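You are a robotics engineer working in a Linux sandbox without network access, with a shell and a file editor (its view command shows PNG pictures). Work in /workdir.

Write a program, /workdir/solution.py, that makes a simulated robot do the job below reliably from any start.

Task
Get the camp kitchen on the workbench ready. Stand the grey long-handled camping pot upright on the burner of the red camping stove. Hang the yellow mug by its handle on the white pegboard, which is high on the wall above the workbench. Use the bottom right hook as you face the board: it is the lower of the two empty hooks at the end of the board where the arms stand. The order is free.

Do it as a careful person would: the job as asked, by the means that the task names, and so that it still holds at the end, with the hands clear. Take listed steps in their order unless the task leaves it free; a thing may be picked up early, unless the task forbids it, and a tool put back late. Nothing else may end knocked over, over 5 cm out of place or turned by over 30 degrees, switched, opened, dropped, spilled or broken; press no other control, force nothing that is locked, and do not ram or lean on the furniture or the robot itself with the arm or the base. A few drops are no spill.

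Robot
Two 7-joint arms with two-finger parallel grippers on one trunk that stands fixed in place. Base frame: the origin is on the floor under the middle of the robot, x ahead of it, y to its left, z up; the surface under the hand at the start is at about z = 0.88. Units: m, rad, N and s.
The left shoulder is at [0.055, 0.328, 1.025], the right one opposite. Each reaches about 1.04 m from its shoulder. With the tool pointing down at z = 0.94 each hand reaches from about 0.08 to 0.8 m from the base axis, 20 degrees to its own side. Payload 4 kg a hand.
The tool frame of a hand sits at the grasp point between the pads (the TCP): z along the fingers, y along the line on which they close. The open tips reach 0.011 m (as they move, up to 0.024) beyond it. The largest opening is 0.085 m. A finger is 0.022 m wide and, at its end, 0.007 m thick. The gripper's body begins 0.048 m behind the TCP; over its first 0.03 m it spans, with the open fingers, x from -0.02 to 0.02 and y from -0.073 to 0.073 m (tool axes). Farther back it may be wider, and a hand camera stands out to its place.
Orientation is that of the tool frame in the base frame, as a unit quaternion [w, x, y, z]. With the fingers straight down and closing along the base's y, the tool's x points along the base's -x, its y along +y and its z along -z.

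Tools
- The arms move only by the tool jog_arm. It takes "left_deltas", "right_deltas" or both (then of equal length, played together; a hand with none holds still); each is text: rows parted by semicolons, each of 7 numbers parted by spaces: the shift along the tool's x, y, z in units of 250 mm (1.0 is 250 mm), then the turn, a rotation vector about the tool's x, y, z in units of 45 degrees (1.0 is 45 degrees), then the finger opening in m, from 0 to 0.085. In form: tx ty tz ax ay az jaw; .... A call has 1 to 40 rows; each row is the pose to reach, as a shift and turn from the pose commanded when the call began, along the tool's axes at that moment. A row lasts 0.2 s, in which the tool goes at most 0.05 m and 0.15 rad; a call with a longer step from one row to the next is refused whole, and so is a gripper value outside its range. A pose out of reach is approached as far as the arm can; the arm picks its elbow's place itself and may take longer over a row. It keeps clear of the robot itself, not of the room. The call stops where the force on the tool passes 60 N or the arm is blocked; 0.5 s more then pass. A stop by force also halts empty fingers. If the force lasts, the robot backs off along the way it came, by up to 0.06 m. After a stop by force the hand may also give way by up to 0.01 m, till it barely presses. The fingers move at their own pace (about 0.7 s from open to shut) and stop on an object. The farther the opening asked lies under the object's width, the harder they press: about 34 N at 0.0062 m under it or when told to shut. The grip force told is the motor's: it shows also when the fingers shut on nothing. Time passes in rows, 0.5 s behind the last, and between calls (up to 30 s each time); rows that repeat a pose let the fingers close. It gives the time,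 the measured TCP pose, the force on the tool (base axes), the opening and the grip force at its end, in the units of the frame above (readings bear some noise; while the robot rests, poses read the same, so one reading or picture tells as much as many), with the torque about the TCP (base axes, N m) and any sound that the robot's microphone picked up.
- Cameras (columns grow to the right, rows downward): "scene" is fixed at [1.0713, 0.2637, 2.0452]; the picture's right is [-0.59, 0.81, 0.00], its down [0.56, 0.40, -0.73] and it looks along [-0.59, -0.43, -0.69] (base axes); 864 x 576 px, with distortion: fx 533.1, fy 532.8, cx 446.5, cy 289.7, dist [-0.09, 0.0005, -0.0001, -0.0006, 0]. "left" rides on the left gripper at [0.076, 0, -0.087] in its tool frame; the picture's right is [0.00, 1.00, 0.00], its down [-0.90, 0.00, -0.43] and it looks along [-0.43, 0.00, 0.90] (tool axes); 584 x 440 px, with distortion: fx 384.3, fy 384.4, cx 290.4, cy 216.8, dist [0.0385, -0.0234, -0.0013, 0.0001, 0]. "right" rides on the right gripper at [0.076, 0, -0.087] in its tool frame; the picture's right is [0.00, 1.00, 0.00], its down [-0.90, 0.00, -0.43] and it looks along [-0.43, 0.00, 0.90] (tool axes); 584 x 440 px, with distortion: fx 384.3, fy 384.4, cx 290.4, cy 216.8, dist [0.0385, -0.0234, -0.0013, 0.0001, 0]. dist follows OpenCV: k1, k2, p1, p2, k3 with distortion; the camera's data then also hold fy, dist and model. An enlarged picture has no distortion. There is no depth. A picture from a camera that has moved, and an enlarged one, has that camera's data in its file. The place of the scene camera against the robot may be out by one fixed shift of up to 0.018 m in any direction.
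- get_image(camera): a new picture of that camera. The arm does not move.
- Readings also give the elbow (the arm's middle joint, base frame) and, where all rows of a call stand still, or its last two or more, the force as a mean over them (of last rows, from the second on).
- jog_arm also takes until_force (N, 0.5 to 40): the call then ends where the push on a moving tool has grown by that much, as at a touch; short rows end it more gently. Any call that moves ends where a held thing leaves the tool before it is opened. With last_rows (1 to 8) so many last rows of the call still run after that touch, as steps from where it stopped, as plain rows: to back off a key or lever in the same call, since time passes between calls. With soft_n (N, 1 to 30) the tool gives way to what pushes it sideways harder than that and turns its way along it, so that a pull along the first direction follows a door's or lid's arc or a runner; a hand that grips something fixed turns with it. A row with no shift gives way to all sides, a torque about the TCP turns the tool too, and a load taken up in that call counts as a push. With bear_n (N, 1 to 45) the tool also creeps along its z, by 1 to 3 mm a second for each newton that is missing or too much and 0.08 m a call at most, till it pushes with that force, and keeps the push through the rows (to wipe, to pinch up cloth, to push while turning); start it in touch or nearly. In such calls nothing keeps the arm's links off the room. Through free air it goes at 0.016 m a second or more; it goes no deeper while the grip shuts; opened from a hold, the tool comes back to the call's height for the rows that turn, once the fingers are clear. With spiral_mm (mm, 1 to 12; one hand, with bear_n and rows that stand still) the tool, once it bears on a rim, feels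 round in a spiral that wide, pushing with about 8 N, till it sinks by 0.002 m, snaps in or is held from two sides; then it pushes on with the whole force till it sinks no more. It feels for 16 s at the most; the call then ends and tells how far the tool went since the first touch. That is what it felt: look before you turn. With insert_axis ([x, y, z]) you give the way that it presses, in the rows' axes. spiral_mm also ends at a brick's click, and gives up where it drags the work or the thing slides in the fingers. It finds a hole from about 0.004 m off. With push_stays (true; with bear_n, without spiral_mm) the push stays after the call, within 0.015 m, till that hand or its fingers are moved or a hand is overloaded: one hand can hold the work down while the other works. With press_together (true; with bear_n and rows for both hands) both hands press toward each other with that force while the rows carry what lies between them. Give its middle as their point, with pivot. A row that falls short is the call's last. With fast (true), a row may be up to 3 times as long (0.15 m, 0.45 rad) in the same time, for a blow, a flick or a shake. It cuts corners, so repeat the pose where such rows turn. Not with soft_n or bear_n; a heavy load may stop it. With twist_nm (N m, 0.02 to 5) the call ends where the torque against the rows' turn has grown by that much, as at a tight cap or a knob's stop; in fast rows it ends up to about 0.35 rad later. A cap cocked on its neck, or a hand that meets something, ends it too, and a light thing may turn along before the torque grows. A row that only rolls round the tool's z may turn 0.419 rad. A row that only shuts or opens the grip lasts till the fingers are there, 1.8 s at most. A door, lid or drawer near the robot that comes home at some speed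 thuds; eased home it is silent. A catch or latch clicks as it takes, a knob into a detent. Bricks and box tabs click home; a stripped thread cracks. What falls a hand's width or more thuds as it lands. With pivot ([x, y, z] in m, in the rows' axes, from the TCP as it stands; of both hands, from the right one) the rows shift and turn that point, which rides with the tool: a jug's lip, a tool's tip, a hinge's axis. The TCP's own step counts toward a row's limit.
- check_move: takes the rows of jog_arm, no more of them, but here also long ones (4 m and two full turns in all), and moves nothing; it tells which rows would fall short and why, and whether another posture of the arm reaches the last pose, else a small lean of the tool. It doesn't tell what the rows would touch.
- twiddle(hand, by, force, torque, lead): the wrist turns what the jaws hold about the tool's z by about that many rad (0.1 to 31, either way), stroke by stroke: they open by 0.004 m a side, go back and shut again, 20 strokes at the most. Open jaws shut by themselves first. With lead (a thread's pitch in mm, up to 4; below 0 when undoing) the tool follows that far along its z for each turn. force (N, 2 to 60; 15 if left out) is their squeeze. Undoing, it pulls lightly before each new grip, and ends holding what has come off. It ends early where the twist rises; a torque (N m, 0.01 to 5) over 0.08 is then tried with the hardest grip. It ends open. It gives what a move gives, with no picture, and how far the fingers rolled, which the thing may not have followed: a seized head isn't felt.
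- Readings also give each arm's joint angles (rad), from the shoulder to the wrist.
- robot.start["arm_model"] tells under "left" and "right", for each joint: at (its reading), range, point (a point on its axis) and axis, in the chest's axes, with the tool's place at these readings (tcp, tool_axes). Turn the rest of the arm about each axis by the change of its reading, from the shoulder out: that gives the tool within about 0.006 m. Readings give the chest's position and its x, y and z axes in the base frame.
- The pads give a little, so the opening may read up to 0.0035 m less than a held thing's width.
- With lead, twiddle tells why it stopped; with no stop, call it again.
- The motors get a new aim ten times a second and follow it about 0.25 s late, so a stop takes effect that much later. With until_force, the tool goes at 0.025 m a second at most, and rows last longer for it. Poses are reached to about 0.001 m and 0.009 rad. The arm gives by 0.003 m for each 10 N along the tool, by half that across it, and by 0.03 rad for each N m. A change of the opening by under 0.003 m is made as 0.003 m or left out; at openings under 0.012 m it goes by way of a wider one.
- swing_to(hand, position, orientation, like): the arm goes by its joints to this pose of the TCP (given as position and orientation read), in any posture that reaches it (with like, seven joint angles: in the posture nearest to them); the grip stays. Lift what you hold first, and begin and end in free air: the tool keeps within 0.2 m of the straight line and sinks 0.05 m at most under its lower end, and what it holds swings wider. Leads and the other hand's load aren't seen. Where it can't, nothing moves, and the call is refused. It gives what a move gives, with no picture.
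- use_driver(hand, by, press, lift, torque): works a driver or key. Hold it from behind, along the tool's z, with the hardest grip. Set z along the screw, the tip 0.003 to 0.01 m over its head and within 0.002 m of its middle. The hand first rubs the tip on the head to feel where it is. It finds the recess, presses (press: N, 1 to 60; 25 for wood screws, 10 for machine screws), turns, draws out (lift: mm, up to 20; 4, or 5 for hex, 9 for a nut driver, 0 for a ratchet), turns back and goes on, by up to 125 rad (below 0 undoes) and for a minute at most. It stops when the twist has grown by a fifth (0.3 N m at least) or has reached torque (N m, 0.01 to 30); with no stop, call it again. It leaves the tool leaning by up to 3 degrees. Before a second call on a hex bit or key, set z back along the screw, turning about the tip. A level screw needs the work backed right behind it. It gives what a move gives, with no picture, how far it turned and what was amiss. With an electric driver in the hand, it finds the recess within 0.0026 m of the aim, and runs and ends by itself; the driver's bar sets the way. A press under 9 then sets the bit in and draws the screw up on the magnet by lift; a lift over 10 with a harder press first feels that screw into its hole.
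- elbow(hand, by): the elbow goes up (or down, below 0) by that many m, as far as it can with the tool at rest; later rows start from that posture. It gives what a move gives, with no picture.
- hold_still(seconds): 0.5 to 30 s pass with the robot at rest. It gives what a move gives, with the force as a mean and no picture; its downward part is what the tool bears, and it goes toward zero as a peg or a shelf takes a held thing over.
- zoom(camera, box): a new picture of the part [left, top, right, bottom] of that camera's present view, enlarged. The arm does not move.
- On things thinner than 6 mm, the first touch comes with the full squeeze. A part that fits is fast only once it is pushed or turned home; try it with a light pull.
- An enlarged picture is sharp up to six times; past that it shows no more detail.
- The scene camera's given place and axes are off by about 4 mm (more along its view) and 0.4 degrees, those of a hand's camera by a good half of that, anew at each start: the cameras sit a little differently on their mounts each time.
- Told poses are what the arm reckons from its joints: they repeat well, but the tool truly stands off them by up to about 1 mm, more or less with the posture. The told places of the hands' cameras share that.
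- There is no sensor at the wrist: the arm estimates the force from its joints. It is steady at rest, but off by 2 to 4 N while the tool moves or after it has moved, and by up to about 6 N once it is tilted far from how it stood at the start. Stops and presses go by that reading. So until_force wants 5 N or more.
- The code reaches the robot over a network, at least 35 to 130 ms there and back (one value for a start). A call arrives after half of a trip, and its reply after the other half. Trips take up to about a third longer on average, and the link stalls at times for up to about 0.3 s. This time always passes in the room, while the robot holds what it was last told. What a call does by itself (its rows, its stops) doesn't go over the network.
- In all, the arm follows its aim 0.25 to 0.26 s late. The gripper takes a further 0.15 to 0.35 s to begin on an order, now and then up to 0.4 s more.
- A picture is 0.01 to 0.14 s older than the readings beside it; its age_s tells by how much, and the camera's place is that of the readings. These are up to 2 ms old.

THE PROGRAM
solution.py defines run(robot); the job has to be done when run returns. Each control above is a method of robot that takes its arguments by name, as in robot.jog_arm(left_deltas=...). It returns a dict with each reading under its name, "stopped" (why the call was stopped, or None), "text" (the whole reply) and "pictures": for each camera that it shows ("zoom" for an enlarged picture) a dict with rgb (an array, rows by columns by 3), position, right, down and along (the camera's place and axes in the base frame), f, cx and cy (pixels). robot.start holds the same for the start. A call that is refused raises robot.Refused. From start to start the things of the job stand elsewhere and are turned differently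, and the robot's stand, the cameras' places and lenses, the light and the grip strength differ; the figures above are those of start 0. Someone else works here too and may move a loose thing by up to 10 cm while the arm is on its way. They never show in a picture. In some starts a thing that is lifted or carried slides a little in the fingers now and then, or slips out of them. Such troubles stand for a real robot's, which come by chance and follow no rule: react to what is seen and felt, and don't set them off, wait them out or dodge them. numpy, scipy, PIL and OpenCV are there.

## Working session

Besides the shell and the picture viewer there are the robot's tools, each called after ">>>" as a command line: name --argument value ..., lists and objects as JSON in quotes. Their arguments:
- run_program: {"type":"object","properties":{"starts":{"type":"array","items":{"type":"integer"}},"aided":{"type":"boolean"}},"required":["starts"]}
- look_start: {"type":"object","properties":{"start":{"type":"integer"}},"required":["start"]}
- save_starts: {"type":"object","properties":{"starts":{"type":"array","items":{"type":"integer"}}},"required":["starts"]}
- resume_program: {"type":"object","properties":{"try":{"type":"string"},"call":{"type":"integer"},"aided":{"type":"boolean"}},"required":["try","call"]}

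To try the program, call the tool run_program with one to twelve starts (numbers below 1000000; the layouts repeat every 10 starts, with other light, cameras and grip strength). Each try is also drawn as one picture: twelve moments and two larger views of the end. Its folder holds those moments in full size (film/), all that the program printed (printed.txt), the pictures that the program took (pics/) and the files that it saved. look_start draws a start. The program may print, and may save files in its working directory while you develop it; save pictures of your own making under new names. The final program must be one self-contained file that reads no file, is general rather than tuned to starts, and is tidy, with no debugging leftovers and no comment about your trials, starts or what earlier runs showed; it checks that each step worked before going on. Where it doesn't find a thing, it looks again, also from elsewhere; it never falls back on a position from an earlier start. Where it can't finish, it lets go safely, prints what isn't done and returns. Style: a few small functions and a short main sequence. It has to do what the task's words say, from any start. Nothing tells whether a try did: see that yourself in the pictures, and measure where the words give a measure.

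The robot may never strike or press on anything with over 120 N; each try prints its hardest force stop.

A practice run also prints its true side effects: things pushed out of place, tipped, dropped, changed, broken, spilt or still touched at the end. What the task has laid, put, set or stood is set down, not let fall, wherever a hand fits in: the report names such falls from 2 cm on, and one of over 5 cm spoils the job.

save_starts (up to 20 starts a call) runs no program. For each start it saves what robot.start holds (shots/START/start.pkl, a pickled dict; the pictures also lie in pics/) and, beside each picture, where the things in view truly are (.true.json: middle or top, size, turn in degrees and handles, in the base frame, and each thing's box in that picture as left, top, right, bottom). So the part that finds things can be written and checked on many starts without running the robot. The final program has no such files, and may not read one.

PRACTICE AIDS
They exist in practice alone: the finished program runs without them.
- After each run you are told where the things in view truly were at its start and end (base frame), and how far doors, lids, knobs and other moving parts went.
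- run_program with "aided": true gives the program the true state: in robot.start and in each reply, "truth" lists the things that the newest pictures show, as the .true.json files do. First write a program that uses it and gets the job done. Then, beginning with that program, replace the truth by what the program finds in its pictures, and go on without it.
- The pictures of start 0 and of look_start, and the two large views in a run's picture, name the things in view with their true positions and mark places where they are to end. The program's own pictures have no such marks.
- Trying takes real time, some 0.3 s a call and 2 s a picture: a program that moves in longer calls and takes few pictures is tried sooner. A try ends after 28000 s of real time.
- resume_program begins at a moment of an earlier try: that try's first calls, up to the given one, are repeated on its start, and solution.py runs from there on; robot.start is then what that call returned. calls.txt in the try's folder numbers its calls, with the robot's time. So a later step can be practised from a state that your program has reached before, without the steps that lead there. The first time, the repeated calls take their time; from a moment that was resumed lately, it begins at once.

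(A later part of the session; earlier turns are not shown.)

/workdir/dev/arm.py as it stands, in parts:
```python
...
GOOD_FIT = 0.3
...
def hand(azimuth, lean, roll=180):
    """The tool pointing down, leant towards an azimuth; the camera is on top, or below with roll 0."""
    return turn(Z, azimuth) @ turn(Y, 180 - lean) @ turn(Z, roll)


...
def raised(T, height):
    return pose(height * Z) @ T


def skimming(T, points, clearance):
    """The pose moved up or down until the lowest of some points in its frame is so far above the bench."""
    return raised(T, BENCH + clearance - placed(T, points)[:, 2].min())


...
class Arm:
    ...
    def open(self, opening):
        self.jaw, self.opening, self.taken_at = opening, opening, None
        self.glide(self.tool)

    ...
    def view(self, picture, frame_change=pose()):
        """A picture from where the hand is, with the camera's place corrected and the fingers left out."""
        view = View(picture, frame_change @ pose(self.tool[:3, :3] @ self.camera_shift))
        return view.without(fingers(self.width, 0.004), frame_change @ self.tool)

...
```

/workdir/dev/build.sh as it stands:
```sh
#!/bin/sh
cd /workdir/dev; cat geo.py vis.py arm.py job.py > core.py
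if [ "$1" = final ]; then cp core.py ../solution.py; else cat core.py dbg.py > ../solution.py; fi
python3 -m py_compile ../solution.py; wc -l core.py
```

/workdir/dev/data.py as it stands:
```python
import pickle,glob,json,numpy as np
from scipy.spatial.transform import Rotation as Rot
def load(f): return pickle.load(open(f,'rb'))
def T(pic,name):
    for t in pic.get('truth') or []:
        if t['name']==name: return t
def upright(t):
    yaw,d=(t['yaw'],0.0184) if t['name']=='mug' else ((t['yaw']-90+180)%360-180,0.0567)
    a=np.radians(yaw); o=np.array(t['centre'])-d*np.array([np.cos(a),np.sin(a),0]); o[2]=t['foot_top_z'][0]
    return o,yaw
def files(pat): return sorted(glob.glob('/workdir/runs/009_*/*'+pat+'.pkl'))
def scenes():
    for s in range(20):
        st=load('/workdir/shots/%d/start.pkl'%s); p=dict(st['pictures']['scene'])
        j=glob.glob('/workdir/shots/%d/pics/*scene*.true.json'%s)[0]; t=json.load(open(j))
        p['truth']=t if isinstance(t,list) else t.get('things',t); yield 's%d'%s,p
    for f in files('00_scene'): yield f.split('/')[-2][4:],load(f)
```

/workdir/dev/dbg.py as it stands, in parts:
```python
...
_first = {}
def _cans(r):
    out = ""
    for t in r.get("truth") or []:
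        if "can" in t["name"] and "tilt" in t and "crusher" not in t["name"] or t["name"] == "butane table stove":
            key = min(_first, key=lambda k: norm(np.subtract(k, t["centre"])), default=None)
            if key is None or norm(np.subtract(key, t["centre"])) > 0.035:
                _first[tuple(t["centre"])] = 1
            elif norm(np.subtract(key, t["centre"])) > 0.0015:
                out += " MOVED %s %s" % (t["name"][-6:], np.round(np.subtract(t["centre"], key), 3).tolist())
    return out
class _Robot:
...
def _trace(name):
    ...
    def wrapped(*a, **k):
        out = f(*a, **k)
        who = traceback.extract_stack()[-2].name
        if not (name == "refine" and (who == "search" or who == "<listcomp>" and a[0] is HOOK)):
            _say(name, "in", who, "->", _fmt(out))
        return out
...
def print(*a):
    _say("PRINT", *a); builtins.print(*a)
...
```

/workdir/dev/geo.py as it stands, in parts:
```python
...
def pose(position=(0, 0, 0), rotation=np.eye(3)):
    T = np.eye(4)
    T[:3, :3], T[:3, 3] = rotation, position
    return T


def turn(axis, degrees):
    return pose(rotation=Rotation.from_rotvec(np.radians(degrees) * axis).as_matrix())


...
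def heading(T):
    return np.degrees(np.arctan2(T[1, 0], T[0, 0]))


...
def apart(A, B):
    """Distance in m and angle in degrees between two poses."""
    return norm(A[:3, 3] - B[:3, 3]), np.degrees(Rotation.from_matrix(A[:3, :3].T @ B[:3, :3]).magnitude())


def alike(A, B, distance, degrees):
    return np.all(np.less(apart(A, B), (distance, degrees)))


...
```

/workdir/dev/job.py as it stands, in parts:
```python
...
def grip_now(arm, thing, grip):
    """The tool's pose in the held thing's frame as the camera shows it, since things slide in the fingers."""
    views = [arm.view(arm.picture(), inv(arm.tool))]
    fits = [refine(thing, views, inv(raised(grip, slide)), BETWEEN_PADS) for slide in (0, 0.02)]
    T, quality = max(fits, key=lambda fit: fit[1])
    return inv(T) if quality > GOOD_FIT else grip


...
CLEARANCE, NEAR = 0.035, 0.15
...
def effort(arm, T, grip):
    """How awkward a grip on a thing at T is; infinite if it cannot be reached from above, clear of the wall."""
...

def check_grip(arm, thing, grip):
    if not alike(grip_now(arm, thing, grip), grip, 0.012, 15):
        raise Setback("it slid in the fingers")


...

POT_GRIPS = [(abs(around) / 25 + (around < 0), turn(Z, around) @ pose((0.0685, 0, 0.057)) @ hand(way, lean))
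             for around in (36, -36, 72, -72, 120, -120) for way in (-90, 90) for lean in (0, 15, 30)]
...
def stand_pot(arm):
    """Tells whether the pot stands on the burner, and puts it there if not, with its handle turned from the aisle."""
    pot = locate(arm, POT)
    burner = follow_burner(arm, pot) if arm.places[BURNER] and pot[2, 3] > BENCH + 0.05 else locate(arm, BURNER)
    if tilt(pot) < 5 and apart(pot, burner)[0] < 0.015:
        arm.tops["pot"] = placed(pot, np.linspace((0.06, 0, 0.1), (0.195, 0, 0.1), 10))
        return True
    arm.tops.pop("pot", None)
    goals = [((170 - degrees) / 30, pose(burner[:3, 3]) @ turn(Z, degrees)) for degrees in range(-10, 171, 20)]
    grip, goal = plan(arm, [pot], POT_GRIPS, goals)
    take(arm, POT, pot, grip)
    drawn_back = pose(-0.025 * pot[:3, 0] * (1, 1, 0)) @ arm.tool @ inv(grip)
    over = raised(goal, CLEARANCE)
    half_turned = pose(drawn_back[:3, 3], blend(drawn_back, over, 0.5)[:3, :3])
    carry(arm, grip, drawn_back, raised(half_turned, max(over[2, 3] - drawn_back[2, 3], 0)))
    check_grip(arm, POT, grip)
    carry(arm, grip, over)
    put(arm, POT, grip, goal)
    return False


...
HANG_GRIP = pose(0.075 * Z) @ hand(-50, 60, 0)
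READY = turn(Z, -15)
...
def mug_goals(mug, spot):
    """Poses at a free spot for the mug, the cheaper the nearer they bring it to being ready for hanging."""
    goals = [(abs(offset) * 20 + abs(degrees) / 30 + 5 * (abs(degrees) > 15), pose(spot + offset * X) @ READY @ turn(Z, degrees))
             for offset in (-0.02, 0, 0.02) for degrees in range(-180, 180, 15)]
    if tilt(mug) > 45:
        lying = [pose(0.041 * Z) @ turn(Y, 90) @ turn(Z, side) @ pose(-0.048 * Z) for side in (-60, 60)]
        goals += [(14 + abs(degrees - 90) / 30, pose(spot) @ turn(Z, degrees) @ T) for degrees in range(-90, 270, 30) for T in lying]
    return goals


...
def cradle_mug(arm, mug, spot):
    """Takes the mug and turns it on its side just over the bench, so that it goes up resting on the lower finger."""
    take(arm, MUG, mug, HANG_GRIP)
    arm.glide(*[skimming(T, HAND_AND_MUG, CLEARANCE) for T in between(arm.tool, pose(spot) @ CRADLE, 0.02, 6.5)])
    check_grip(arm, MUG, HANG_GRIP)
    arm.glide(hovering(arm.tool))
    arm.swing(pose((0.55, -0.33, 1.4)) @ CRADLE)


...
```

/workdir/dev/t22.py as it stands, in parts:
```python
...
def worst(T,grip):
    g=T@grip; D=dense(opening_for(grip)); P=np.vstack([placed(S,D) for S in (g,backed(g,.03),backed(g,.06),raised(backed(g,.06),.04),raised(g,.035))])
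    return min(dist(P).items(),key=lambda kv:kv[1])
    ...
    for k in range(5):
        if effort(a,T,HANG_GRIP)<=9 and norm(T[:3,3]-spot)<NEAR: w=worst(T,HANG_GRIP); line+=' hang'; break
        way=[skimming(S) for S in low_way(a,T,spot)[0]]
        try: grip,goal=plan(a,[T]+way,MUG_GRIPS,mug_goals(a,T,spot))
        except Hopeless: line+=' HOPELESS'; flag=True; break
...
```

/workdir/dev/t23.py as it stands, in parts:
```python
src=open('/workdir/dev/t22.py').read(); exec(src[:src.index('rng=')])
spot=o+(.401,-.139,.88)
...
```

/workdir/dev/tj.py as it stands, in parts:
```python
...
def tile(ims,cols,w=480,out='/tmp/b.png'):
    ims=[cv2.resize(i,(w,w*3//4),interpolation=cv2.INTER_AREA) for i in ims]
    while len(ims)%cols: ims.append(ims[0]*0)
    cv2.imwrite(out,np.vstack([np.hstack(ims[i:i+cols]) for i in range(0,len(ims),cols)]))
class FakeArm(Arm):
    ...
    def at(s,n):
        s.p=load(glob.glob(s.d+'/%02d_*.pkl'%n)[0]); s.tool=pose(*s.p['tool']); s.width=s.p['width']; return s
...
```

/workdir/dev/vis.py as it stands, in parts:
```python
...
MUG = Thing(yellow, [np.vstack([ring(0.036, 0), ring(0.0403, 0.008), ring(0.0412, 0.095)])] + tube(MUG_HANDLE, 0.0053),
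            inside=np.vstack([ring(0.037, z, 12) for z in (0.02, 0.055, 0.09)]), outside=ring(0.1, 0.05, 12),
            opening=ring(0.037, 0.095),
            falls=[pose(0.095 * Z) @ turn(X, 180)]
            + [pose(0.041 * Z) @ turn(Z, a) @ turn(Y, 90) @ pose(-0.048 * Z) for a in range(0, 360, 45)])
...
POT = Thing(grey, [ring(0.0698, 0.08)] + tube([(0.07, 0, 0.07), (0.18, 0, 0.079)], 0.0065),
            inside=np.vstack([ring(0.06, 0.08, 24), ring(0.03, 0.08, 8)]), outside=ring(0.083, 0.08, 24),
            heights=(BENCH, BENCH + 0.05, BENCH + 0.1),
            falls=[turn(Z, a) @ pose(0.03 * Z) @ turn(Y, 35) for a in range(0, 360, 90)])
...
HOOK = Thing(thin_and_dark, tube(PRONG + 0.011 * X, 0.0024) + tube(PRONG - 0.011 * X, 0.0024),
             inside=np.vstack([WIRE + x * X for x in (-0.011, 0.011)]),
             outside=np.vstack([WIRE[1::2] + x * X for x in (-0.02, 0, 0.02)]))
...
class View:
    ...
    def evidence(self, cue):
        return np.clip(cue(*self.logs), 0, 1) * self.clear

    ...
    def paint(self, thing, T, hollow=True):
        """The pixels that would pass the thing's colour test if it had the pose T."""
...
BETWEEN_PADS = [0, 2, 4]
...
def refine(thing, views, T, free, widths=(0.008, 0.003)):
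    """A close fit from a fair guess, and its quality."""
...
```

```bash
cd /workdir; cat > dev/gr.sh <<'E'
#!/bin/sh
# gr.sh RUN pattern [max]: filtered short log
for d in /workdir/runs/$1*; do echo "== $(basename $d)"; grep "$2" $d/log.txt | sed 's/ F \[[^]]*\]//; s/ q \[[^]]*\]//; s/, /,/g; s/ w 0\./ w/; s/stopped in row//; s/(right hand)//; s/the force on the tool changed by as much as.*/touch/; s/the held thing left.*/left/; s/PRINT Setback,[a-z ]*: /  !! /; s/pot\[[0-9.,-]*,1.026\] y[0-9.-]* t0 //; s/mug\[[0-9.,-]*,0.936\] y-90.0 t0//; s/^ *#/#/; s/\(0\.[0-9][0-9][0-9]\)[0-9]/\1/g; s/0\.\([0-9]\)/.\1/g' | cut -c1-${W:-150} | head -${3:-70}; done
E
sh dev/gr.sh 024 "carry glide\|grip_now\|listcomp\|PRINT\|cradle_mug\|follow_burner\|MOVED" 60
```

```text
== 024_start22
#34 t82 carry glide (.323 -.135 1.0776 y21 t180) w0029 e-.20 pot[.36,-.14,1.061] y165.0 t3  
#35 pic 15 check_grip grip_now pot[.36,-.14,1.061] y165.0 t3 
refine in grip_now -> (.004 .068 .057 y-54 t176) .27
refine in grip_now -> (.004 .068 .057 y-54 t176) .27
grip_now in check_grip -> (.055 .040 .057 y-54 t180)
#36 t86 carry glide (.449 -.444 1.0767 y76 t180) w0029 e-.25 pot[.474,-.417,1.061] y-14.0 t3  
refine in follow_burner -> (.515 -.461 .985 y60 t0) .42
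  !! it is not where it was
#132 t350 cradle_mug glide (.400 -.192 1.0057 y29 t81) w0801 e.05 mug[.429,-.201,1.022] y-9.0 t90 
#133 pic 42 check_grip grip_now mug[.429,-.201,1.021] y-9.0 t90
refine in grip_now -> (.067 .000 .041 y114 t123) .45
refine in grip_now -> (.077 .000 .058 y118 t129) .28
grip_now in check_grip -> (.001 -.001 .079 y130 t123)
#134 t352 cradle_mug glide (.400 -.192 1.1196 y29 t82) w0801 e-.01 mug[.429,-.201,1.135] y-9.0 t90 
   REFUSED swing_to ['cradle_mug','swing'] it found no way there; nothing moved
#136 t357 cradle_mug swing (.550 -.329 1.3999 y30 t81) w0788 e-.06 mug[.573,-.339,1.416] y-93.0 t90 
#138 pic 43 thread_mug grip_now mug[.629,-.507,1.554] y-93.0 t90
refine in grip_now -> (.059 .000 .038 y114 t121) .68
refine in grip_now -> (.080 .000 .059 y118 t130) .38
grip_now in thread_mug -> (-.000 .000 .071 y130 t121)
refine in follow_burner -> (.515 -.460 .985 y60 t0) .43
== 024_start33
#35 t79 carry glide (.430 -.090 1.0795 y-31 t179) w0027 e-.13 pot[.393,-.088,1.065] y-175.0 t4  
#36 pic 15 check_grip grip_now pot[.393,-.088,1.065] y-175.0 t4 
refine in grip_now -> (.000 .068 .066 y-126 t178) .60
refine in grip_now -> (.007 .068 .067 y-126 t174) .62
grip_now in check_grip -> (.055 -.039 .068 y-126 t174)
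#37 t83 carry glide (.517 -.359 1.0807 y44 t180) w0027 e-.24 pot[.505,-.396,1.061] y-10.0 t3  
refine in follow_burner -> (.564 -.410 .987 y180 t0) .40
#113 t272 cradle_mug glide (.449 -.140 1.0053 y30 t81) w0794 e.08 mug[.479,-.151,1.021] y-89.0 t89 
#114 pic 35 check_grip grip_now mug[.479,-.151,1.021] y-89.0 t89
refine in grip_now -> (.067 .000 .041 y110 t116) .53
refine in grip_now -> (.077 .000 .056 y116 t126) .36
grip_now in check_grip -> (-.004 .005 .079 y130 t116)
#115 t273 cradle_mug glide (.448 -.140 1.1208 y30 t82) w0794 e.05 mug[.478,-.151,1.136] y-88.0 t89 
#116 t275 cradle_mug swing (.498 -.235 1.2602 y30 t81) w0794 e-.02 mug[.528,-.246,1.276] y-89.0 t89 
#117 t276 cradle_mug swing (.550 -.329 1.4002 y30 t81) w0794 e-.09 mug[.579,-.34,1.416] y-88.0 t89 
#119 pic 36 thread_mug grip_now mug[.685,-.456,1.554] y-89.0 t90
refine in grip_now -> (.064 .000 .038 y113 t120) .72
refine in grip_now -> (.064 .000 .038 y113 t120) .72
grip_now in thread_mug -> (-.000 .000 .075 y130 t120)
refine in follow_burner -> (.564 -.410 .987 y180 t0) .39
== 024_start41
#35 t81 carry glide (.382 -.089 1.0779 y-31 t180) w0027 e-.15 pot[.345,-.088,1.056] y-175.0 t3  
#36 pic 15 check_grip grip_now pot[.345,-.088,1.056] y-175.0 t3 
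refine in grip_now -> (-.000 .068 .067 y-126 t179) .59
refine in grip_now -> (.007 .068 .070 y-126 t176) .62
grip_now in check_grip -> (.056 -.038 .070 y-126 t176)
  !! it slid in the fingers
#61 t134 carry glide (.386 -.091 1.0791 y-30 t179) w0027 e-.15 pot[.353,-.092,1.035] y-174.0 t4  
#62 pic 22 check_grip grip_now pot[.353,-.092,1.035] y-174.0 t4 
refine in grip_now -> (-.012 .068 .076 y-125 t164) .46
refine in grip_now -> (.015 .068 .099 y-126 t174) .50
grip_now in check_grip -> (.058 -.036 .100 y-126 t174)
  !! it slid in the fingers
#87 t187 carry glide (.387 -.098 1.0797 y-30 t180) w0027 e-.15 pot[.35,-.098,1.059] y-174.0 t4  
#88 pic 29 check_grip grip_now pot[.35,-.098,1.059] y-174.0 t4 
refine in grip_now -> (-.002 .068 .066 y-126 t178) .58
refine in grip_now -> (.008 .068 .069 y-126 t175) .61
grip_now in check_grip -> (.057 -.037 .070 y-126 t175)
  !! it slid in the fingers
#111 t235 shut glide (.445 -.166 .937 y-104 t179) w0034 e-.05 pot[.436,-.13,.923] y112.0 t0  MOVED er can [.003,.0,.0] 
#112 t237 take glide (.445 -.167 .951 y-104 t179) w0027 e-.05 pot[.436,-.131,.936] y112.0 t4  MOVED er can [.003,.0,.0] 
#113 t240 carry glide (.391 -.100 1.0803 y-30 t180) w0027 e-.15 pot[.354,-.1,1.061] y-174.0 t3  MOVED er can [.003,.0,.0] 
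#114 pic 36 check_grip grip_now pot[.354,-.1,1.061] y-174.0 t3  MOVED er can [.003,.0,.0]
refine in grip_now -> (-.002 .068 .064 y-126 t178) .60
refine in grip_now -> (.007 .068 .068 y-126 t175) .62
grip_now in check_grip -> (.056 -.038 .068 y-126 t175)
#115 t244 carry glide (.469 -.361 1.0763 y44 t180) w0027 e-.24 pot[.457,-.397,1.053] y-10.0 t4  MOVED er can [.003,.0,.0] 
#116 t245 set_down glide (.470 -.361 1.0779 y44 t180) w0027 e-.24 pot[.458,-.397,1.054] y-10.0 t4  MOVED er can [.003,.0,.0] 
#117 t248 set_down glide (.470 -.362 1.0514 y44 t179) w0027 e-.24 pot[.458,-.398,1.028] y-10.0 t2  MOVED er can [.003,.0,.0] STOP  12 : touch
#118 t249 set_down glide (.470 -.362 1.0507 y44 t179) w0027 e-.23 pot[.458,-.398,1.028] y-10.0 t2  MOVED er can [.003,.0,.0] STOP  3 : touch
#119 t251 open glide (.469 -.361 1.0508 y44 t180) w0399 e-.23  MOVED er can [.003,.0,.0] 
#120 t253 let_go glide (.469 -.361 1.1108 y44 t180) w0399 e-.24  MOVED er can [.003,.0,.0] 
#121 t254 let_go glide (.470 -.361 1.1196 y44 t180) w0399 e-.24  MOVED er can [.003,.0,.0] 
#122 t255 open glide (.470 -.361 1.1195 y44 t180) w0851 e-.24  MOVED er can [.003,.0,.0] 
refine in follow_burner -> (.517 -.411 .985 y120 t0) .32
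#128 t274 locate swing (.571 -.214 1.1922 y-35 t137) w0851 e-.09  MOVED er can [.003,.0,.0] 
#129 t277 locate swing (.697 -.070 1.1197 y-35 t135) w0851 e-.04  MOVED er can [.003,.0,.0] 
#130 pic 40 locate look  MOVED er can [.003,.0,.0]
#131 t284 locate swing (.681 -.138 1.1206 y10 t135) w0851 e-.09  MOVED er can [.003,.0,.0] 
#132 pic 41 locate look  MOVED er can [.003,.0,.0]
#133 t294 bench_map swing (.597 -.091 1.1202 y-35 t146) w0851 e-.05  MOVED er can [.003,.0,.0] 
#134 pic 42 bench_map look  MOVED er can [.003,.0,.0]
#135 t296 bench_map swing (.597 -.211 1.1202 y-35 t146) w0851 e-.08  MOVED er can [.003,.0,.0] 
#136 pic 43 bench_map look  MOVED er can [.003,.0,.0]
#137 t297 bench_map swing (.516 -.241 1.1198 y-35 t157) w0851 e-.10  MOVED er can [.003,.0,.0] 
#138 pic 44 bench_map look  MOVED er can [.003,.0,.0]
#139 t299 bench_map swing (.517 -.120 1.1199 y-35 t157) w0851 e-.07  MOVED er can [.003,.0,.0] 
#140 pic 45 bench_map look  MOVED er can [.003,.0,.0]
#141 t301 open glide (.516 -.121 1.1200 y-35 t157) w0399 e-.08  MOVED er can [.003,.0,.0] 
#142 t313 take swing (.719 -.098 1.1203 y-179 t160) w0399 e-.16  MOVED er can [.003,.0,.0] 
#143 t317 take glide (.756 -.082 1.0334 y-179 t160) w0399 e-.14  MOVED er can [.003,.0,.0] 
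#144 pic 46 take look  MOVED er can [.003,.0,.0]
#145 t319 take glide (.764 -.083 1.0103 y-179 t160) w0399 e-.13  MOVED er can [.003,.0,.0] 
#146 pic 47 take look  MOVED er can [.003,.0,.0]
#147 t321 take glide (.776 -.082 .977 y-179 t160) w0399 e-.13  MOVED er can [.003,.0,.0] 
#148 t323 shut glide (.776 -.082 .977 y-179 t160) w0076 e-.13  MOVED er can [.003,.0,.0] 
#149 t324 take glide (.777 -.081 .992 y-179 t160) w0076 e-.13 mug[.781,-.137,.95] y-9.0 t1 MOVED er can [.003,.0,.0] 
#150 t343 carry_low glide (.444 -.135 1.0051 y89 t160) w0068 e-.03 mug[.388,-.142,.954] y-179.0 t4 MOVED er can [.003,.0,.0] 
#151 t346 carry_low glide (.417 -.105 1.0044 y150 t160) w0068 e-.13 mug[.396,-.158,.953] y-118.0 t4 MOVED er can [.003,.0,.0] 
#152 t347 set_down glide (.416 -.105 1.0044 y150 t160) w0068 e-.13 mug[.395,-.157,.953] y-118.0 t4 MOVED er can [.003,.0,.0] 
#153 t349 set_down glide (.417 -.104 .980 y150 t160) w0068 e-.12 mug[.396,-.157,.93] y-117.0 t4 MOVED er can [.003,.0,.0] STOP  11 : touch
```

```bash
cd /workdir; cat > dev/t25.py <<'E'
exec(open('/workdir/dev/tj.py').read())
ims=[];ev=[]
for run,n,around in (('024_start22',15,36),('024_start33',15,-36),('024_start41',15,-36),('024_start41',22,-36),('024_start41',29,-36)):
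    a=FakeArm('/workdir/runs/'+run).at(n)
    grip=turn(Z,around)@pose((.0685,0,.057))@hand(90,0) 
    if around==36: grip=turn(Z,around)@pose((.0685,0,.057))@hand(-90,0)
    v=a.view(a.p,inv(a.tool))
    for free in (BETWEEN_PADS,[0,1,2,3,4]):
        fits=[refine(POT,[v],inv(raised(grip,s)),free) for s in (0,.02)]
        M,q=max(fits,key=lambda f:f[1]); print(run,n,free,'q%.2f'%q,(inv(M)[:3,3]-grip[:3,3])*1000,np.round(apart(inv(M),grip),3),heading(grip).round())
    im=cv2.undistort(a.p['rgb'],v.K,np.array(a.p['dist']))[...,::-1].copy()
    cs,_=cv2.findContours(v.paint(POT,M),cv2.RETR_LIST,cv2.CHAIN_APPROX_NONE); cv2.drawContours(im,cs,-1,(255,0,255),1)
    e=cv2.cvtColor(np.uint8(v.evidence(grey)*200+55*v.clear),cv2.COLOR_GRAY2BGR); cv2.drawContours(e,cs,-1,(255,0,255),1)
    ims.append(im); ev.append(e)
tile(ims[:4]+ev[:4],4,380)
E
python3 dev/t25.py
```

```text
024_start22 15 [0, 2, 4] q0.27 [-0.27  0.37  0.24] [0.   3.68] -54.0
024_start22 15 [0, 1, 2, 3, 4] q0.40 [-4.52 -0.45 -0.07] [0.01 3.18] -54.0
024_start33 15 [0, 2, 4] q0.16 [-28.19 -38.8  -38.46] [0.06 6.84] 54.0
024_start33 15 [0, 1, 2, 3, 4] q0.24 [-48.76 -49.04 -23.88] [ 0.07 22.17] 54.0
024_start41 15 [0, 2, 4] q0.16 [-21.81 -30.02 -33.4 ] [0.05 1.7 ] 54.0
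024_start41 15 [0, 1, 2, 3, 4] q0.20 [-40.63 -32.77 -13.65] [ 0.05 23.52] 54.0
024_start41 22 [0, 2, 4] q0.11 [ -7.03  -9.67 -24.78] [ 0.03 10.88] 54.0
024_start41 22 [0, 1, 2, 3, 4] q0.11 [-18.92   6.35  -8.73] [ 0.02 16.9 ] 54.0
024_start41 29 [0, 2, 4] q0.14 [-17.96 -24.72 -43.81] [0.05 4.93] 54.0
024_start41 29 [0, 1, 2, 3, 4] q0.11 [ -4.35 -39.24   7.34] [0.04 8.02] 54.0
```

View /tmp/b.png

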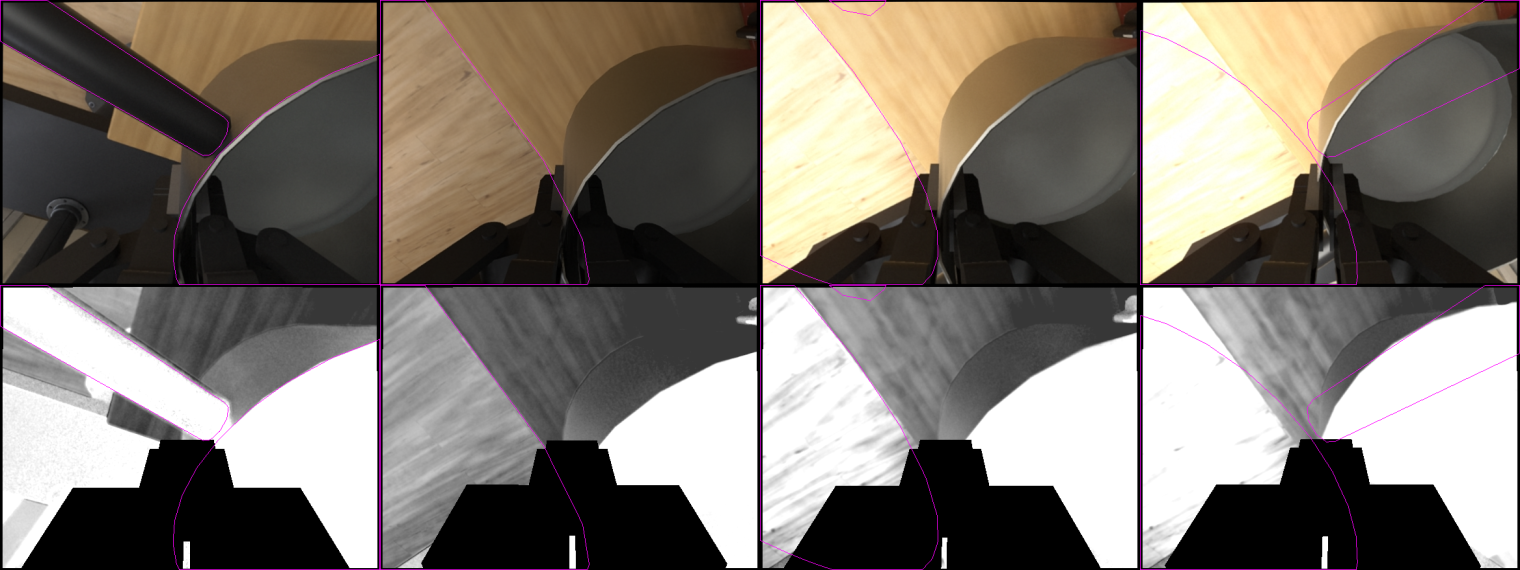

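```bash
cd /workdir; cat > dev/ed.py <<'E'
def sub(f,a,b):
    s=open(f).read(); assert s.count(a)==1,(f,a,s.count(a)); open(f,'w').write(s.replace(a,b))
G,V,A,J,D=['/workdir/dev/%s.py'%n for n in('geo','vis','arm','job','dbg')]
E
python3 - <<'E'
exec(open('/workdir/dev/ed.py').read())
sub(J,'return inv(T) if quality > GOOD_FIT else grip','return inv(T) if quality > GOOD_FIT / 2 else grip')
sub(J,'''def check_grip(arm, thing, grip):
    if not alike(grip_now(arm, thing, grip), grip, 0.012, 15):''','''def check_grip(arm, thing, grip, tolerance):
    if not alike(grip_now(arm, thing, grip), grip, tolerance, 20):''')
sub(J,'check_grip(arm, POT, grip)','check_grip(arm, POT, grip, 0.022)')
sub(J,'check_grip(arm, MUG, HANG_GRIP)','check_grip(arm, MUG, HANG_GRIP, 0.015)')
sub(J,'pose((0.0685, 0, 0.057))','pose((0.066, 0, 0.057))')
sub(D,'''        if not (name == "refine" and (who == "search" or who == "<listcomp>" and a[0] is HOOK)):''','''        if not (name == "refine" and who in ("search", "find_hook")):''')
sub(D,'''                out += " MOVED %s %s" % (t["name"][-6:], np.round(np.subtract(t["centre"], key), 3).tolist())''','''                out += " MOVED %s %s" % (t["name"][-6:], np.round(np.subtract(t["centre"], key), 3).tolist())
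                del _first[key]; _first[tuple(t["centre"])] = 1''')
s=open('/workdir/dev/t22.py').read()
s=s.replace("if effort(a,T,HANG_GRIP)<=9 and norm(T[:3,3]-spot)<NEAR: w=worst(T,HANG_GRIP); line+=' hang'; break","if alike(T,pose(spot)@READY,.05,25): line+=' hang'; break").replace("skimming(S)","skimming(S,MUG.points,CLEARANCE)").replace("mug_goals(a,T,spot)","mug_goals(T,spot)")
open('/workdir/dev/t22.py','w').write(s)
E
sh dev/build.sh; python3 dev/t22.py 80 | cut -c1-220; sed -i 's/hand(90,0) $/hand(-90,0)/; s/.0685/.066/g; s/for free in (BETWEEN_PADS,\[0,1,2,3,4\])/for free in (BETWEEN_PADS,)/' dev/t25.py; python3 dev/t25.py
```

```text
953 core.py
     1 mid [ 0.29 -0.15] az -130 side -60: [z35 lean105 tilt18 e1 knob 68]->(y-0 t90) [z75 lean20 tilt71 e4 can 77]->(y-30 t0) hang 1s
     2 mid [ 0.31 -0.09] az  171 side -60: [z50 lean90 tilt10 e4 knob 94]->(y-0 t90) [z75 lean20 tilt71 e4 can 77]->(y-30 t0) hang 1s
     3 mid [ 0.46 -0.21] az  -20 side  60: [z25 lean120 tilt31 e2 stove 5]->(y60 t90) [z65 lean75 tilt18 e6 can 33]->(y-15 t0) hang 1s
     4 mid [ 0.28 -0.13] az  166 side  60: [z50 lean90 tilt10 e0 stove 89]->(y180 t90) [z65 lean75 tilt18 e1 can 57]->(y-15 t0) hang 1s
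     5 mid [ 0.39 -0.1 ] az   94 side  60: [z65 lean75 tilt18 e1 can 67]->(y-15 t0) hang 0s
BAD 16 mid [ 0.38 -0.22] az -117 side  60: [z65 lean75 tilt18 e13 stove 2]->(y-15 t0) hang 0s
BAD 18 mid [ 0.46 -0.2 ] az   13 side  60: [z50 lean90 tilt10 e9 stove 0]->(y180 t90) [z65 lean75 tilt18 e1 can 57]->(y-15 t0) hang 1s
BAD 20 mid [ 0.34 -0.21] az -174 side  60: [z65 lean75 tilt18 e6 knob 1]->(y-15 t0) hang 0s
BAD 38 mid [ 0.46 -0.2 ] az -132 side -60: [z50 lean90 tilt10 e7 can 0]->(y-0 t90) [z75 lean20 tilt71 e4 can 77]->(y-30 t0) hang 1s
BAD 51 mid [ 0.49 -0.19] az  -72 side -60: [z35 lean105 tilt18 e16 can 0]->(y-60 t90) [z65 lean75 tilt25 e1 can 31]->(y-105 t0) [z75 lean20 tilt20 e1 can 34]->(y-15 t0) hang 2s
BAD 58 mid [ 0.42 -0.22] az  -15 side  60: [z65 lean75 tilt18 e20 stove 0]->(y-15 t0) hang 0s
BAD 65 mid [ 0.45 -0.13] az  -13 side  60: [z65 lean75 tilt18 e15 can 0]->(y-15 t0) hang 0s
7 80 [ 0 26 48  6]
024_start22 15 [0, 2, 4] q0.32 [ 0.41 -0.57 -3.25] [0.   3.05] -54.0
024_start33 15 [0, 2, 4] q0.65 [-0.97 -1.34  2.57] [0.  0.8] -126.0
024_start41 15 [0, 2, 4] q0.62 [1.18 1.63 5.26] [0.01 0.46] -126.0
024_start41 22 [0, 2, 4] q0.60 [ 4.2   5.78 28.14] [0.03 2.86] -126.0
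024_start41 29 [0, 2, 4] q0.61 [0.99 1.36 4.21] [0.01 1.31] -126.0
```

```bash
cd /workdir; python3 - <<'E'
exec(open('/workdir/dev/ed.py').read())
sub(J,'''def check_grip(arm, thing, grip, tolerance):
    if not alike(grip_now(arm, thing, grip), grip, tolerance, 20):''','''def check_grip(arm, thing, grip):
    if not alike(grip_now(arm, thing, grip), grip, 0.015, 20):''')
sub(J,'check_grip(arm, POT, grip, 0.022)','check_grip(arm, POT, grip)')
sub(J,'check_grip(arm, MUG, HANG_GRIP, 0.015)','check_grip(arm, MUG, HANG_GRIP)')
sub(J,'(14 + abs(degrees - 90) / 30','(9 + abs(degrees - 90) / 30')
E
sh dev/build.sh; python3 dev/t22.py 100 | cut -c1-220
```

```text
953 core.py
     1 mid [ 0.29 -0.15] az -130 side -60: [z35 lean105 tilt18 e1 knob 68]->(y-0 t90) [z75 lean20 tilt71 e4 can 77]->(y-30 t0) hang 1s
     2 mid [ 0.31 -0.09] az  171 side -60: [z50 lean90 tilt10 e4 knob 94]->(y-0 t90) [z75 lean20 tilt71 e4 can 77]->(y-30 t0) hang 1s
     3 mid [ 0.46 -0.21] az  -20 side  60: [z25 lean120 tilt31 e2 stove 5]->(y60 t90) [z65 lean75 tilt18 e6 can 33]->(y-15 t0) hang 1s
     4 mid [ 0.28 -0.13] az  166 side  60: [z50 lean90 tilt10 e0 stove 89]->(y180 t90) [z65 lean75 tilt18 e1 can 57]->(y-15 t0) hang 1s
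     5 mid [ 0.39 -0.1 ] az   94 side  60: [z65 lean75 tilt18 e1 can 67]->(y-15 t0) hang 0s
BAD 18 mid [ 0.46 -0.2 ] az   13 side  60: [z50 lean90 tilt10 e9 stove 0]->(y180 t90) [z65 lean75 tilt18 e1 can 57]->(y-15 t0) hang 0s
BAD 20 mid [ 0.34 -0.21] az -174 side  60: [z65 lean75 tilt18 e6 knob 1]->(y-15 t0) hang 0s
BAD 38 mid [ 0.46 -0.2 ] az -132 side -60: [z50 lean90 tilt10 e7 can 0]->(y-0 t90) [z75 lean20 tilt71 e4 can 77]->(y-30 t0) hang 1s
BAD 51 mid [ 0.49 -0.19] az  -72 side -60: [z35 lean105 tilt18 e16 can 0]->(y-60 t90) [z50 lean90 tilt10 e0 stove 78]->(y-0 t90) [z75 lean20 tilt71 e4 can 77]->(y-30 t0) hang 2s
BAD 58 mid [ 0.42 -0.22] az  -15 side  60: [z35 lean105 tilt18 e9 stove 0]->(y-120 t90) [z75 lean60 tilt31 e2 knob 83]->(y-15 t0) hang 1s
BAD 94 mid [ 0.33 -0.23] az  177 side -60: [z50 lean90 tilt10 e14 stove 0]->(y-0 t90) [z75 lean20 tilt71 e4 can 77]->(y-30 t0) hang 1s
6 100 [ 0 24 69  7]
```

>>> run_program --starts '[3,23,27,42]' --aided true

```text
start 3: the program ran to its end; ended at 249 s after 116 calls; force stops 0; side effects: none; picture: runs/025_start3/film.png
truly, at the start (base frame, m): camping pot middle [0.474, -0.12, 0.923], turned 110.0 degrees; butane table stove trivet top [0.565, -0.41, 0.983], turned 180.0 degrees; mug middle [0.83, -0.139, 0.936], turned -90.0 degrees; bottom right pegboard hook top [0.682, -0.571, 1.553], turned 180.0 degrees; butane table stove knob middle [0.405, -0.271, 0.918], turned to 0.0 degrees (shut 0.0, open 180.0); butane canister middle [0.403, -0.41, 0.922], turned 180.0 degrees; butane table stove canister lock middle [0.383, -0.472, 0.936], slid to 0.0 (shut 0.0, open 0.016); felt pads drawer middle [0.331, -0.562, 1.278], slid to 0.0 (shut 0.0, open 0.105); chalk drawer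 middle [0.434, -0.562, 1.278], slid to 0.0 (shut 0.0, open 0.105); butane table stove middle [0.52, -0.41, 0.931], turned 180.0 degrees; shims drawer middle [0.228, -0.562, 1.278], slid to 0.0 (shut 0.0, open 0.105); rivets drawer middle [0.331, -0.562, 1.346], slid to 0.0 (shut 0.0, open 0.105); eyelets drawer middle [0.434, -0.562, 1.346], slid to 0.0 (shut 0.0, open 0.105); cotters drawer middle [0.228, -0.562, 1.346], slid to 0.0 (shut 0.0, open 0.105); empty seltzer can middle [0.63, -0.16, 0.941], turned -20.0 degrees; wire nuts drawer middle [0.331, -0.562, 1.414], slid to 0.0 (shut 0.0, open 0.105)
truly, at the end (base frame, m): camping pot middle [0.506, -0.4, 1.026], turned -100.0 degrees; butane table stove trivet top [0.565, -0.41, 0.983], turned 180.0 degrees; mug middle [0.687, -0.562, 1.509], turned -3.0 degrees; bottom right pegboard hook top [0.682, -0.571, 1.553], turned 180.0 degrees; can crusher lever middle [0.781, -0.329, 1.231], turned to 88.0 degrees (shut 0.0, open 88.0); chalk drawer middle [0.434, -0.562, 1.278], slid to 0.0 (shut 0.0, open 0.105); eyelets drawer middle [0.434, -0.562, 1.346], slid to 0.0 (shut 0.0, open 0.105); fuses drawer middle [0.434, -0.562, 1.414], slid to 0.0 (shut 0.0, open 0.105); felt pads drawer middle [0.331, -0.562, 1.278], slid to 0.0 (shut 0.0, open 0.105); can crusher ram middle [0.8, -0.25, 1.108], slid to 0.115 (shut 0.0, open 0.115); rivets drawer middle [0.331, -0.562, 1.346], slid to 0.0 (shut 0.0, open 0.105); screws drawer middle [0.434, -0.562, 1.482], slid to 0.0 (shut 0.0, open 0.105); wire nuts drawer middle [0.331, -0.562, 1.414], slid to 0.0 (shut 0.0, open 0.105); butane table stove middle [0.52, -0.41, 0.931], turned 180.0 degrees; braces drawer middle [0.434, -0.562, 1.55], slid to 0.0 (shut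 0.0, open 0.105); anchors drawer middle [0.331, -0.562, 1.482], slid to 0.0 (shut 0.0, open 0.105)
truly, parts that move: butane table stove knob turns from 0 (shut) to 180 (open) degrees: 0 at the start, 0 to 0 on the way, 0 at the end; butane table stove canister lock slides from 0 (shut) to 16 (open) mm: 0 at the start, 0 to 0 on the way, 0 at the end; felt pads drawer slides from 0 (shut) to 105 (open) mm: 0 at the start, 0 to 0 on the way, 0 at the end; chalk drawer slides from 0 (shut) to 105 (open) mm: 0 at the start, 0 to 0 on the way, 0 at the end; shims drawer slides from 0 (shut) to 105 (open) mm: 0 at the start, 0 to 0 on the way, 0 at the end; rivets drawer slides from 0 (shut) to 105 (open) mm: 0 at the start, 0 to 0 on the way, 0 at the end; eyelets drawer slides from 0 (shut) to 105 (open) mm: 0 at the start, 0 to 0 on the way, 0 at the end; cotters drawer slides from 0 (shut) to 105 (open) mm: 0 at the start, 0 to 0 on the way, 0 at the end

start 23: the program ran to its end; ended at 329 s after 136 calls; force stops 0; side effects: none; picture: runs/025_start23/film.png
truly, at the start (base frame, m): camping pot middle [0.474, -0.12, 0.923], turned 110.0 degrees; butane table stove trivet top [0.565, -0.41, 0.983], turned 180.0 degrees; mug middle [0.83, -0.139, 0.936], turned -90.0 degrees; bottom right pegboard hook top [0.682, -0.571, 1.553], turned 180.0 degrees; butane table stove knob middle [0.405, -0.271, 0.918], turned to 0.0 degrees (shut 0.0, open 180.0); butane canister middle [0.403, -0.41, 0.922], turned 180.0 degrees; butane table stove canister lock middle [0.383, -0.472, 0.936], slid to 0.0 (shut 0.0, open 0.016); felt pads drawer middle [0.331, -0.562, 1.278], slid to 0.0 (shut 0.0, open 0.105); chalk drawer middle [0.434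, -0.562, 1.278], slid to 0.0 (shut 0.0, open 0.105); butane table stove middle [0.52, -0.41, 0.931], turned 180.0 degrees; shims drawer middle [0.228, -0.562, 1.278], slid to 0.0 (shut 0.0, open 0.105); rivets drawer middle [0.331, -0.562, 1.346], slid to 0.0 (shut 0.0, open 0.105); eyelets drawer middle [0.434, -0.562, 1.346], slid to 0.0 (shut 0.0, open 0.105); cotters drawer middle [0.228, -0.562, 1.346], slid to 0.0 (shut 0.0, open 0.105); empty seltzer can middle [0.63, -0.16, 0.941], turned -20.0 degrees; wire nuts drawer middle [0.331, -0.562, 1.414], slid to 0.0 (shut 0.0, open 0.105)
truly, at the end (base frame, m): camping pot middle [0.508, -0.398, 1.026], turned -100.0 degrees; butane table stove trivet top [0.565, -0.41, 0.983], turned 180.0 degrees; mug middle [0.685, -0.563, 1.509], turned -175.0 degrees; bottom right pegboard hook top [0.682, -0.571, 1.553], turned 180.0 degrees; can crusher lever middle [0.781, -0.329, 1.231], turned to 88.0 degrees (shut 0.0, open 88.0); chalk drawer middle [0.434, -0.562, 1.278], slid to 0.0 (shut 0.0, open 0.105); eyelets drawer middle [0.434, -0.562, 1.346], slid to 0.0 (shut 0.0, open 0.105); fuses drawer middle [0.434, -0.562, 1.414], slid to 0.0 (shut 0.0, open 0.105); can crusher ram middle [0.8, -0.25, 1.108], slid to 0.115 (shut 0.0, open 0.115); felt pads drawer middle [0.331, -0.562, 1.278], slid to 0.0 (shut 0.0, open 0.105); rivets drawer middle [0.331, -0.562, 1.346], slid to 0.0 (shut 0.0, open 0.105); screws drawer middle [0.434, -0.562, 1.482], slid to 0.0 (shut 0.0, open 0.105); wire nuts drawer middle [0.331, -0.562, 1.414], slid to 0.0 (shut 0.0, open 0.105); butane table stove middle [0.52, -0.41, 0.931], turned 180.0 degrees; braces drawer middle [0.434, -0.562, 1.55], slid to 0.0 (shut 0.0, open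 0.105); anchors drawer middle [0.331, -0.562, 1.482], slid to 0.0 (shut 0.0, open 0.105)
truly, parts that move: butane table stove knob turns from 0 (shut) to 180 (open) degrees: 0 at the start, 0 to 0 on the way, 0 at the end; butane table stove canister lock slides from 0 (shut) to 16 (open) mm: 0 at the start, 0 to 0 on the way, 0 at the end; felt pads drawer slides from 0 (shut) to 105 (open) mm: 0 at the start, 0 to 0 on the way, 0 at the end; chalk drawer slides from 0 (shut) to 105 (open) mm: 0 at the start, 0 to 0 on the way, 0 at the end; shims drawer slides from 0 (shut) to 105 (open) mm: 0 at the start, 0 to 0 on the way, 0 at the end; rivets drawer slides from 0 (shut) to 105 (open) mm: 0 at the start, 0 to 0 on the way, 0 at the end; eyelets drawer slides from 0 (shut) to 105 (open) mm: 0 at the start, 0 to 0 on the way, 0 at the end; cotters drawer slides from 0 (shut) to 105 (open) mm: 0 at the start, 0 to 0 on the way, 0 at the end

start 27: the program ran to its end; ended at 417 s after 178 calls; force stops 0; side effects: none; picture: runs/025_start27/film.png
truly, at the start (base frame, m): camping pot middle [0.474, -0.17, 0.923], turned 110.0 degrees; butane table stove trivet top [0.565, -0.46, 0.983], turned 180.0 degrees; mug middle [0.83, -0.189, 0.936], turned -90.0 degrees; bottom right pegboard hook top [0.682, -0.621, 1.553], turned 180.0 degrees; butane table stove knob middle [0.405, -0.321, 0.918], turned to 0.0 degrees (shut 0.0, open 180.0); butane canister middle [0.403, -0.46, 0.922], turned 180.0 degrees; butane table stove canister lock middle [0.383, -0.522, 0.936], slid to 0.0 (shut 0.0, open 0.016); butane table stove middle [0.52, -0.46, 0.931], turned 180.0 degrees; felt pads drawer middle [0.331, -0.612, 1.278],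 slid to 0.0 (shut 0.0, open 0.105); chalk drawer middle [0.434, -0.612, 1.278], slid to 0.0 (shut 0.0, open 0.105); empty seltzer can middle [0.63, -0.21, 0.941], turned -20.0 degrees; shims drawer middle [0.228, -0.612, 1.278], slid to 0.0 (shut 0.0, open 0.105); rivets drawer middle [0.331, -0.612, 1.346], slid to 0.0 (shut 0.0, open 0.105); eyelets drawer middle [0.434, -0.612, 1.346], slid to 0.0 (shut 0.0, open 0.105); empty seltzer can middle [0.63, -0.13, 0.941], turned -90.0 degrees; cotters drawer middle [0.228, -0.612, 1.346], slid to 0.0 (shut 0.0, open 0.105)
truly, at the end (base frame, m): camping pot middle [0.507, -0.449, 1.026], turned -100.0 degrees; butane table stove trivet top [0.565, -0.46, 0.983], turned 180.0 degrees; mug middle [0.686, -0.615, 1.509], turned -136.0 degrees; bottom right pegboard hook top [0.682, -0.621, 1.553], turned 180.0 degrees; chalk drawer middle [0.434, -0.612, 1.278], slid to 0.0 (shut 0.0, open 0.105); eyelets drawer middle [0.434, -0.612, 1.346], slid to 0.0 (shut 0.0, open 0.105); felt pads drawer middle [0.331, -0.612, 1.278], slid to 0.0 (shut 0.0, open 0.105); rivets drawer middle [0.331, -0.612, 1.346], slid to 0.0 (shut 0.0, open 0.105); fuses drawer middle [0.434, -0.612, 1.414], slid to 0.0 (shut 0.0, open 0.105); wire nuts drawer middle [0.331, -0.612, 1.414], slid to 0.0 (shut 0.0, open 0.105); butane table stove knob middle [0.405, -0.321, 0.918], turned to 0.0 degrees (shut 0.0, open 180.0); shims drawer middle [0.228, -0.612, 1.278], slid to 0.0 (shut 0.0, open 0.105); butane canister middle [0.403, -0.46, 0.922], turned 180.0 degrees; can crusher lever middle [0.781, -0.379, 1.231], turned to 88.0 degrees (shut 0.0, open 88.0); butane table stove canister lock middle [0.383, -0.522, 0.936], slid to 0.0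 (shut 0.0, open 0.016); butane table stove middle [0.52, -0.46, 0.931], turned 180.0 degrees
truly, parts that move: butane table stove knob turns from 0 (shut) to 180 (open) degrees: 0 at the start, 0 to 0 on the way, 0 at the end; butane table stove canister lock slides from 0 (shut) to 16 (open) mm: 0 at the start, 0 to 0 on the way, 0 at the end; felt pads drawer slides from 0 (shut) to 105 (open) mm: 0 at the start, 0 to 0 on the way, 0 at the end; chalk drawer slides from 0 (shut) to 105 (open) mm: 0 at the start, 0 to 0 on the way, 0 at the end; shims drawer slides from 0 (shut) to 105 (open) mm: 0 at the start, 0 to 0 on the way, 0 at the end; rivets drawer slides from 0 (shut) to 105 (open) mm: 0 at the start, 0 to 0 on the way, 0 at the end; eyelets drawer slides from 0 (shut) to 105 (open) mm: 0 at the start, 0 to 0 on the way, 0 at the end; cotters drawer slides from 0 (shut) to 105 (open) mm: 0 at the start, 0 to 0 on the way, 0 at the end
Setback, hanging the mug: it slipped out of the fingers

start 42: the program ran to its end; ended at 526 s after 219 calls; force stops 0; side effects: none; picture: runs/025_start42/film.png
truly, at the start (base frame, m): camping pot middle [0.424, -0.17, 0.923], turned 110.0 degrees; butane table stove trivet top [0.515, -0.46, 0.983], turned 180.0 degrees; mug middle [0.78, -0.189, 0.936], turned -90.0 degrees; bottom right pegboard hook top [0.632, -0.621, 1.553], turned 180.0 degrees; butane table stove knob middle [0.355, -0.321, 0.918], turned to 0.0 degrees (shut 0.0, open 180.0); butane canister middle [0.353, -0.46, 0.922], turned 180.0 degrees; butane table stove canister lock middle [0.333, -0.522, 0.936], slid to 0.0 (shut 0.0, open 0.016); butane table stove middle [0.47, -0.46, 0.931], turned 180.0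 degrees; empty seltzer can middle [0.58, -0.21, 0.941], turned -20.0 degrees; chalk drawer middle [0.384, -0.612, 1.278], slid to 0.0 (shut 0.0, open 0.105); felt pads drawer middle [0.281, -0.612, 1.278], slid to 0.0 (shut 0.0, open 0.105); empty seltzer can middle [0.58, -0.13, 0.941], turned -90.0 degrees; eyelets drawer middle [0.384, -0.612, 1.346], slid to 0.0 (shut 0.0, open 0.105); rivets drawer middle [0.281, -0.612, 1.346], slid to 0.0 (shut 0.0, open 0.105); shims drawer middle [0.178, -0.612, 1.278], slid to 0.0 (shut 0.0, open 0.105); can crusher lever middle [0.731, -0.379, 1.231], turned to 88.0 degrees (shut 0.0, open 88.0)
truly, at the end (base frame, m): camping pot middle [0.476, -0.417, 1.026], turned -140.0 degrees; butane table stove trivet top [0.515, -0.46, 0.983], turned 180.0 degrees; mug middle [0.636, -0.611, 1.509], turned -149.0 degrees; bottom right pegboard hook top [0.632, -0.621, 1.553], turned 180.0 degrees; chalk drawer middle [0.384, -0.612, 1.278], slid to 0.0 (shut 0.0, open 0.105); felt pads drawer middle [0.281, -0.612, 1.278], slid to 0.0 (shut 0.0, open 0.105); eyelets drawer middle [0.384, -0.612, 1.346], slid to -0.0 (shut 0.0, open 0.105); rivets drawer middle [0.281, -0.612, 1.346], slid to 0.0 (shut 0.0, open 0.105); fuses drawer middle [0.384, -0.612, 1.414], slid to 0.0 (shut 0.0, open 0.105); butane table stove knob middle [0.355, -0.321, 0.918], turned to 0.0 degrees (shut 0.0, open 180.0); butane canister middle [0.353, -0.46, 0.922], turned 180.0 degrees; shims drawer middle [0.178, -0.612, 1.278], slid to 0.0 (shut 0.0, open 0.105); wire nuts drawer middle [0.281, -0.612, 1.414], slid to 0.0 (shut 0.0, open 0.105); butane table stove canister lock middle [0.333, -0.522, 0.936], slid to 0.0 (shut 0.0, open 0.016);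 butane table stove middle [0.47, -0.46, 0.931], turned 180.0 degrees; cotters drawer middle [0.178, -0.612, 1.346], slid to 0.0 (shut 0.0, open 0.105)
truly, parts that move: butane table stove knob turns from 0 (shut) to 180 (open) degrees: 0 at the start, 0 to 0 on the way, 0 at the end; butane table stove canister lock slides from 0 (shut) to 16 (open) mm: 0 at the start, 0 to 0 on the way, 0 at the end; chalk drawer slides from 0 (shut) to 105 (open) mm: 0 at the start, 0 to 0 on the way, 0 at the end; felt pads drawer slides from 0 (shut) to 105 (open) mm: 0 at the start, 0 to 0 on the way, 0 at the end; eyelets drawer slides from 0 (shut) to 105 (open) mm: 0 at the start, 0 to 0 on the way, -0 at the end; rivets drawer slides from 0 (shut) to 105 (open) mm: 0 at the start, 0 to 0 on the way, 0 at the end; shims drawer slides from 0 (shut) to 105 (open) mm: 0 at the start, 0 to 0 on the way, 0 at the end; can crusher lever turns from 0 (shut) to 88 (open) degrees: 88 at the start, 88 to 88 on the way, 88 at the end
Setback, hanging the mug: it slipped out of the fingers
Setback, hanging the mug: it slipped out of the fingers
Setback, hanging the mug: it slid in the fingers
```

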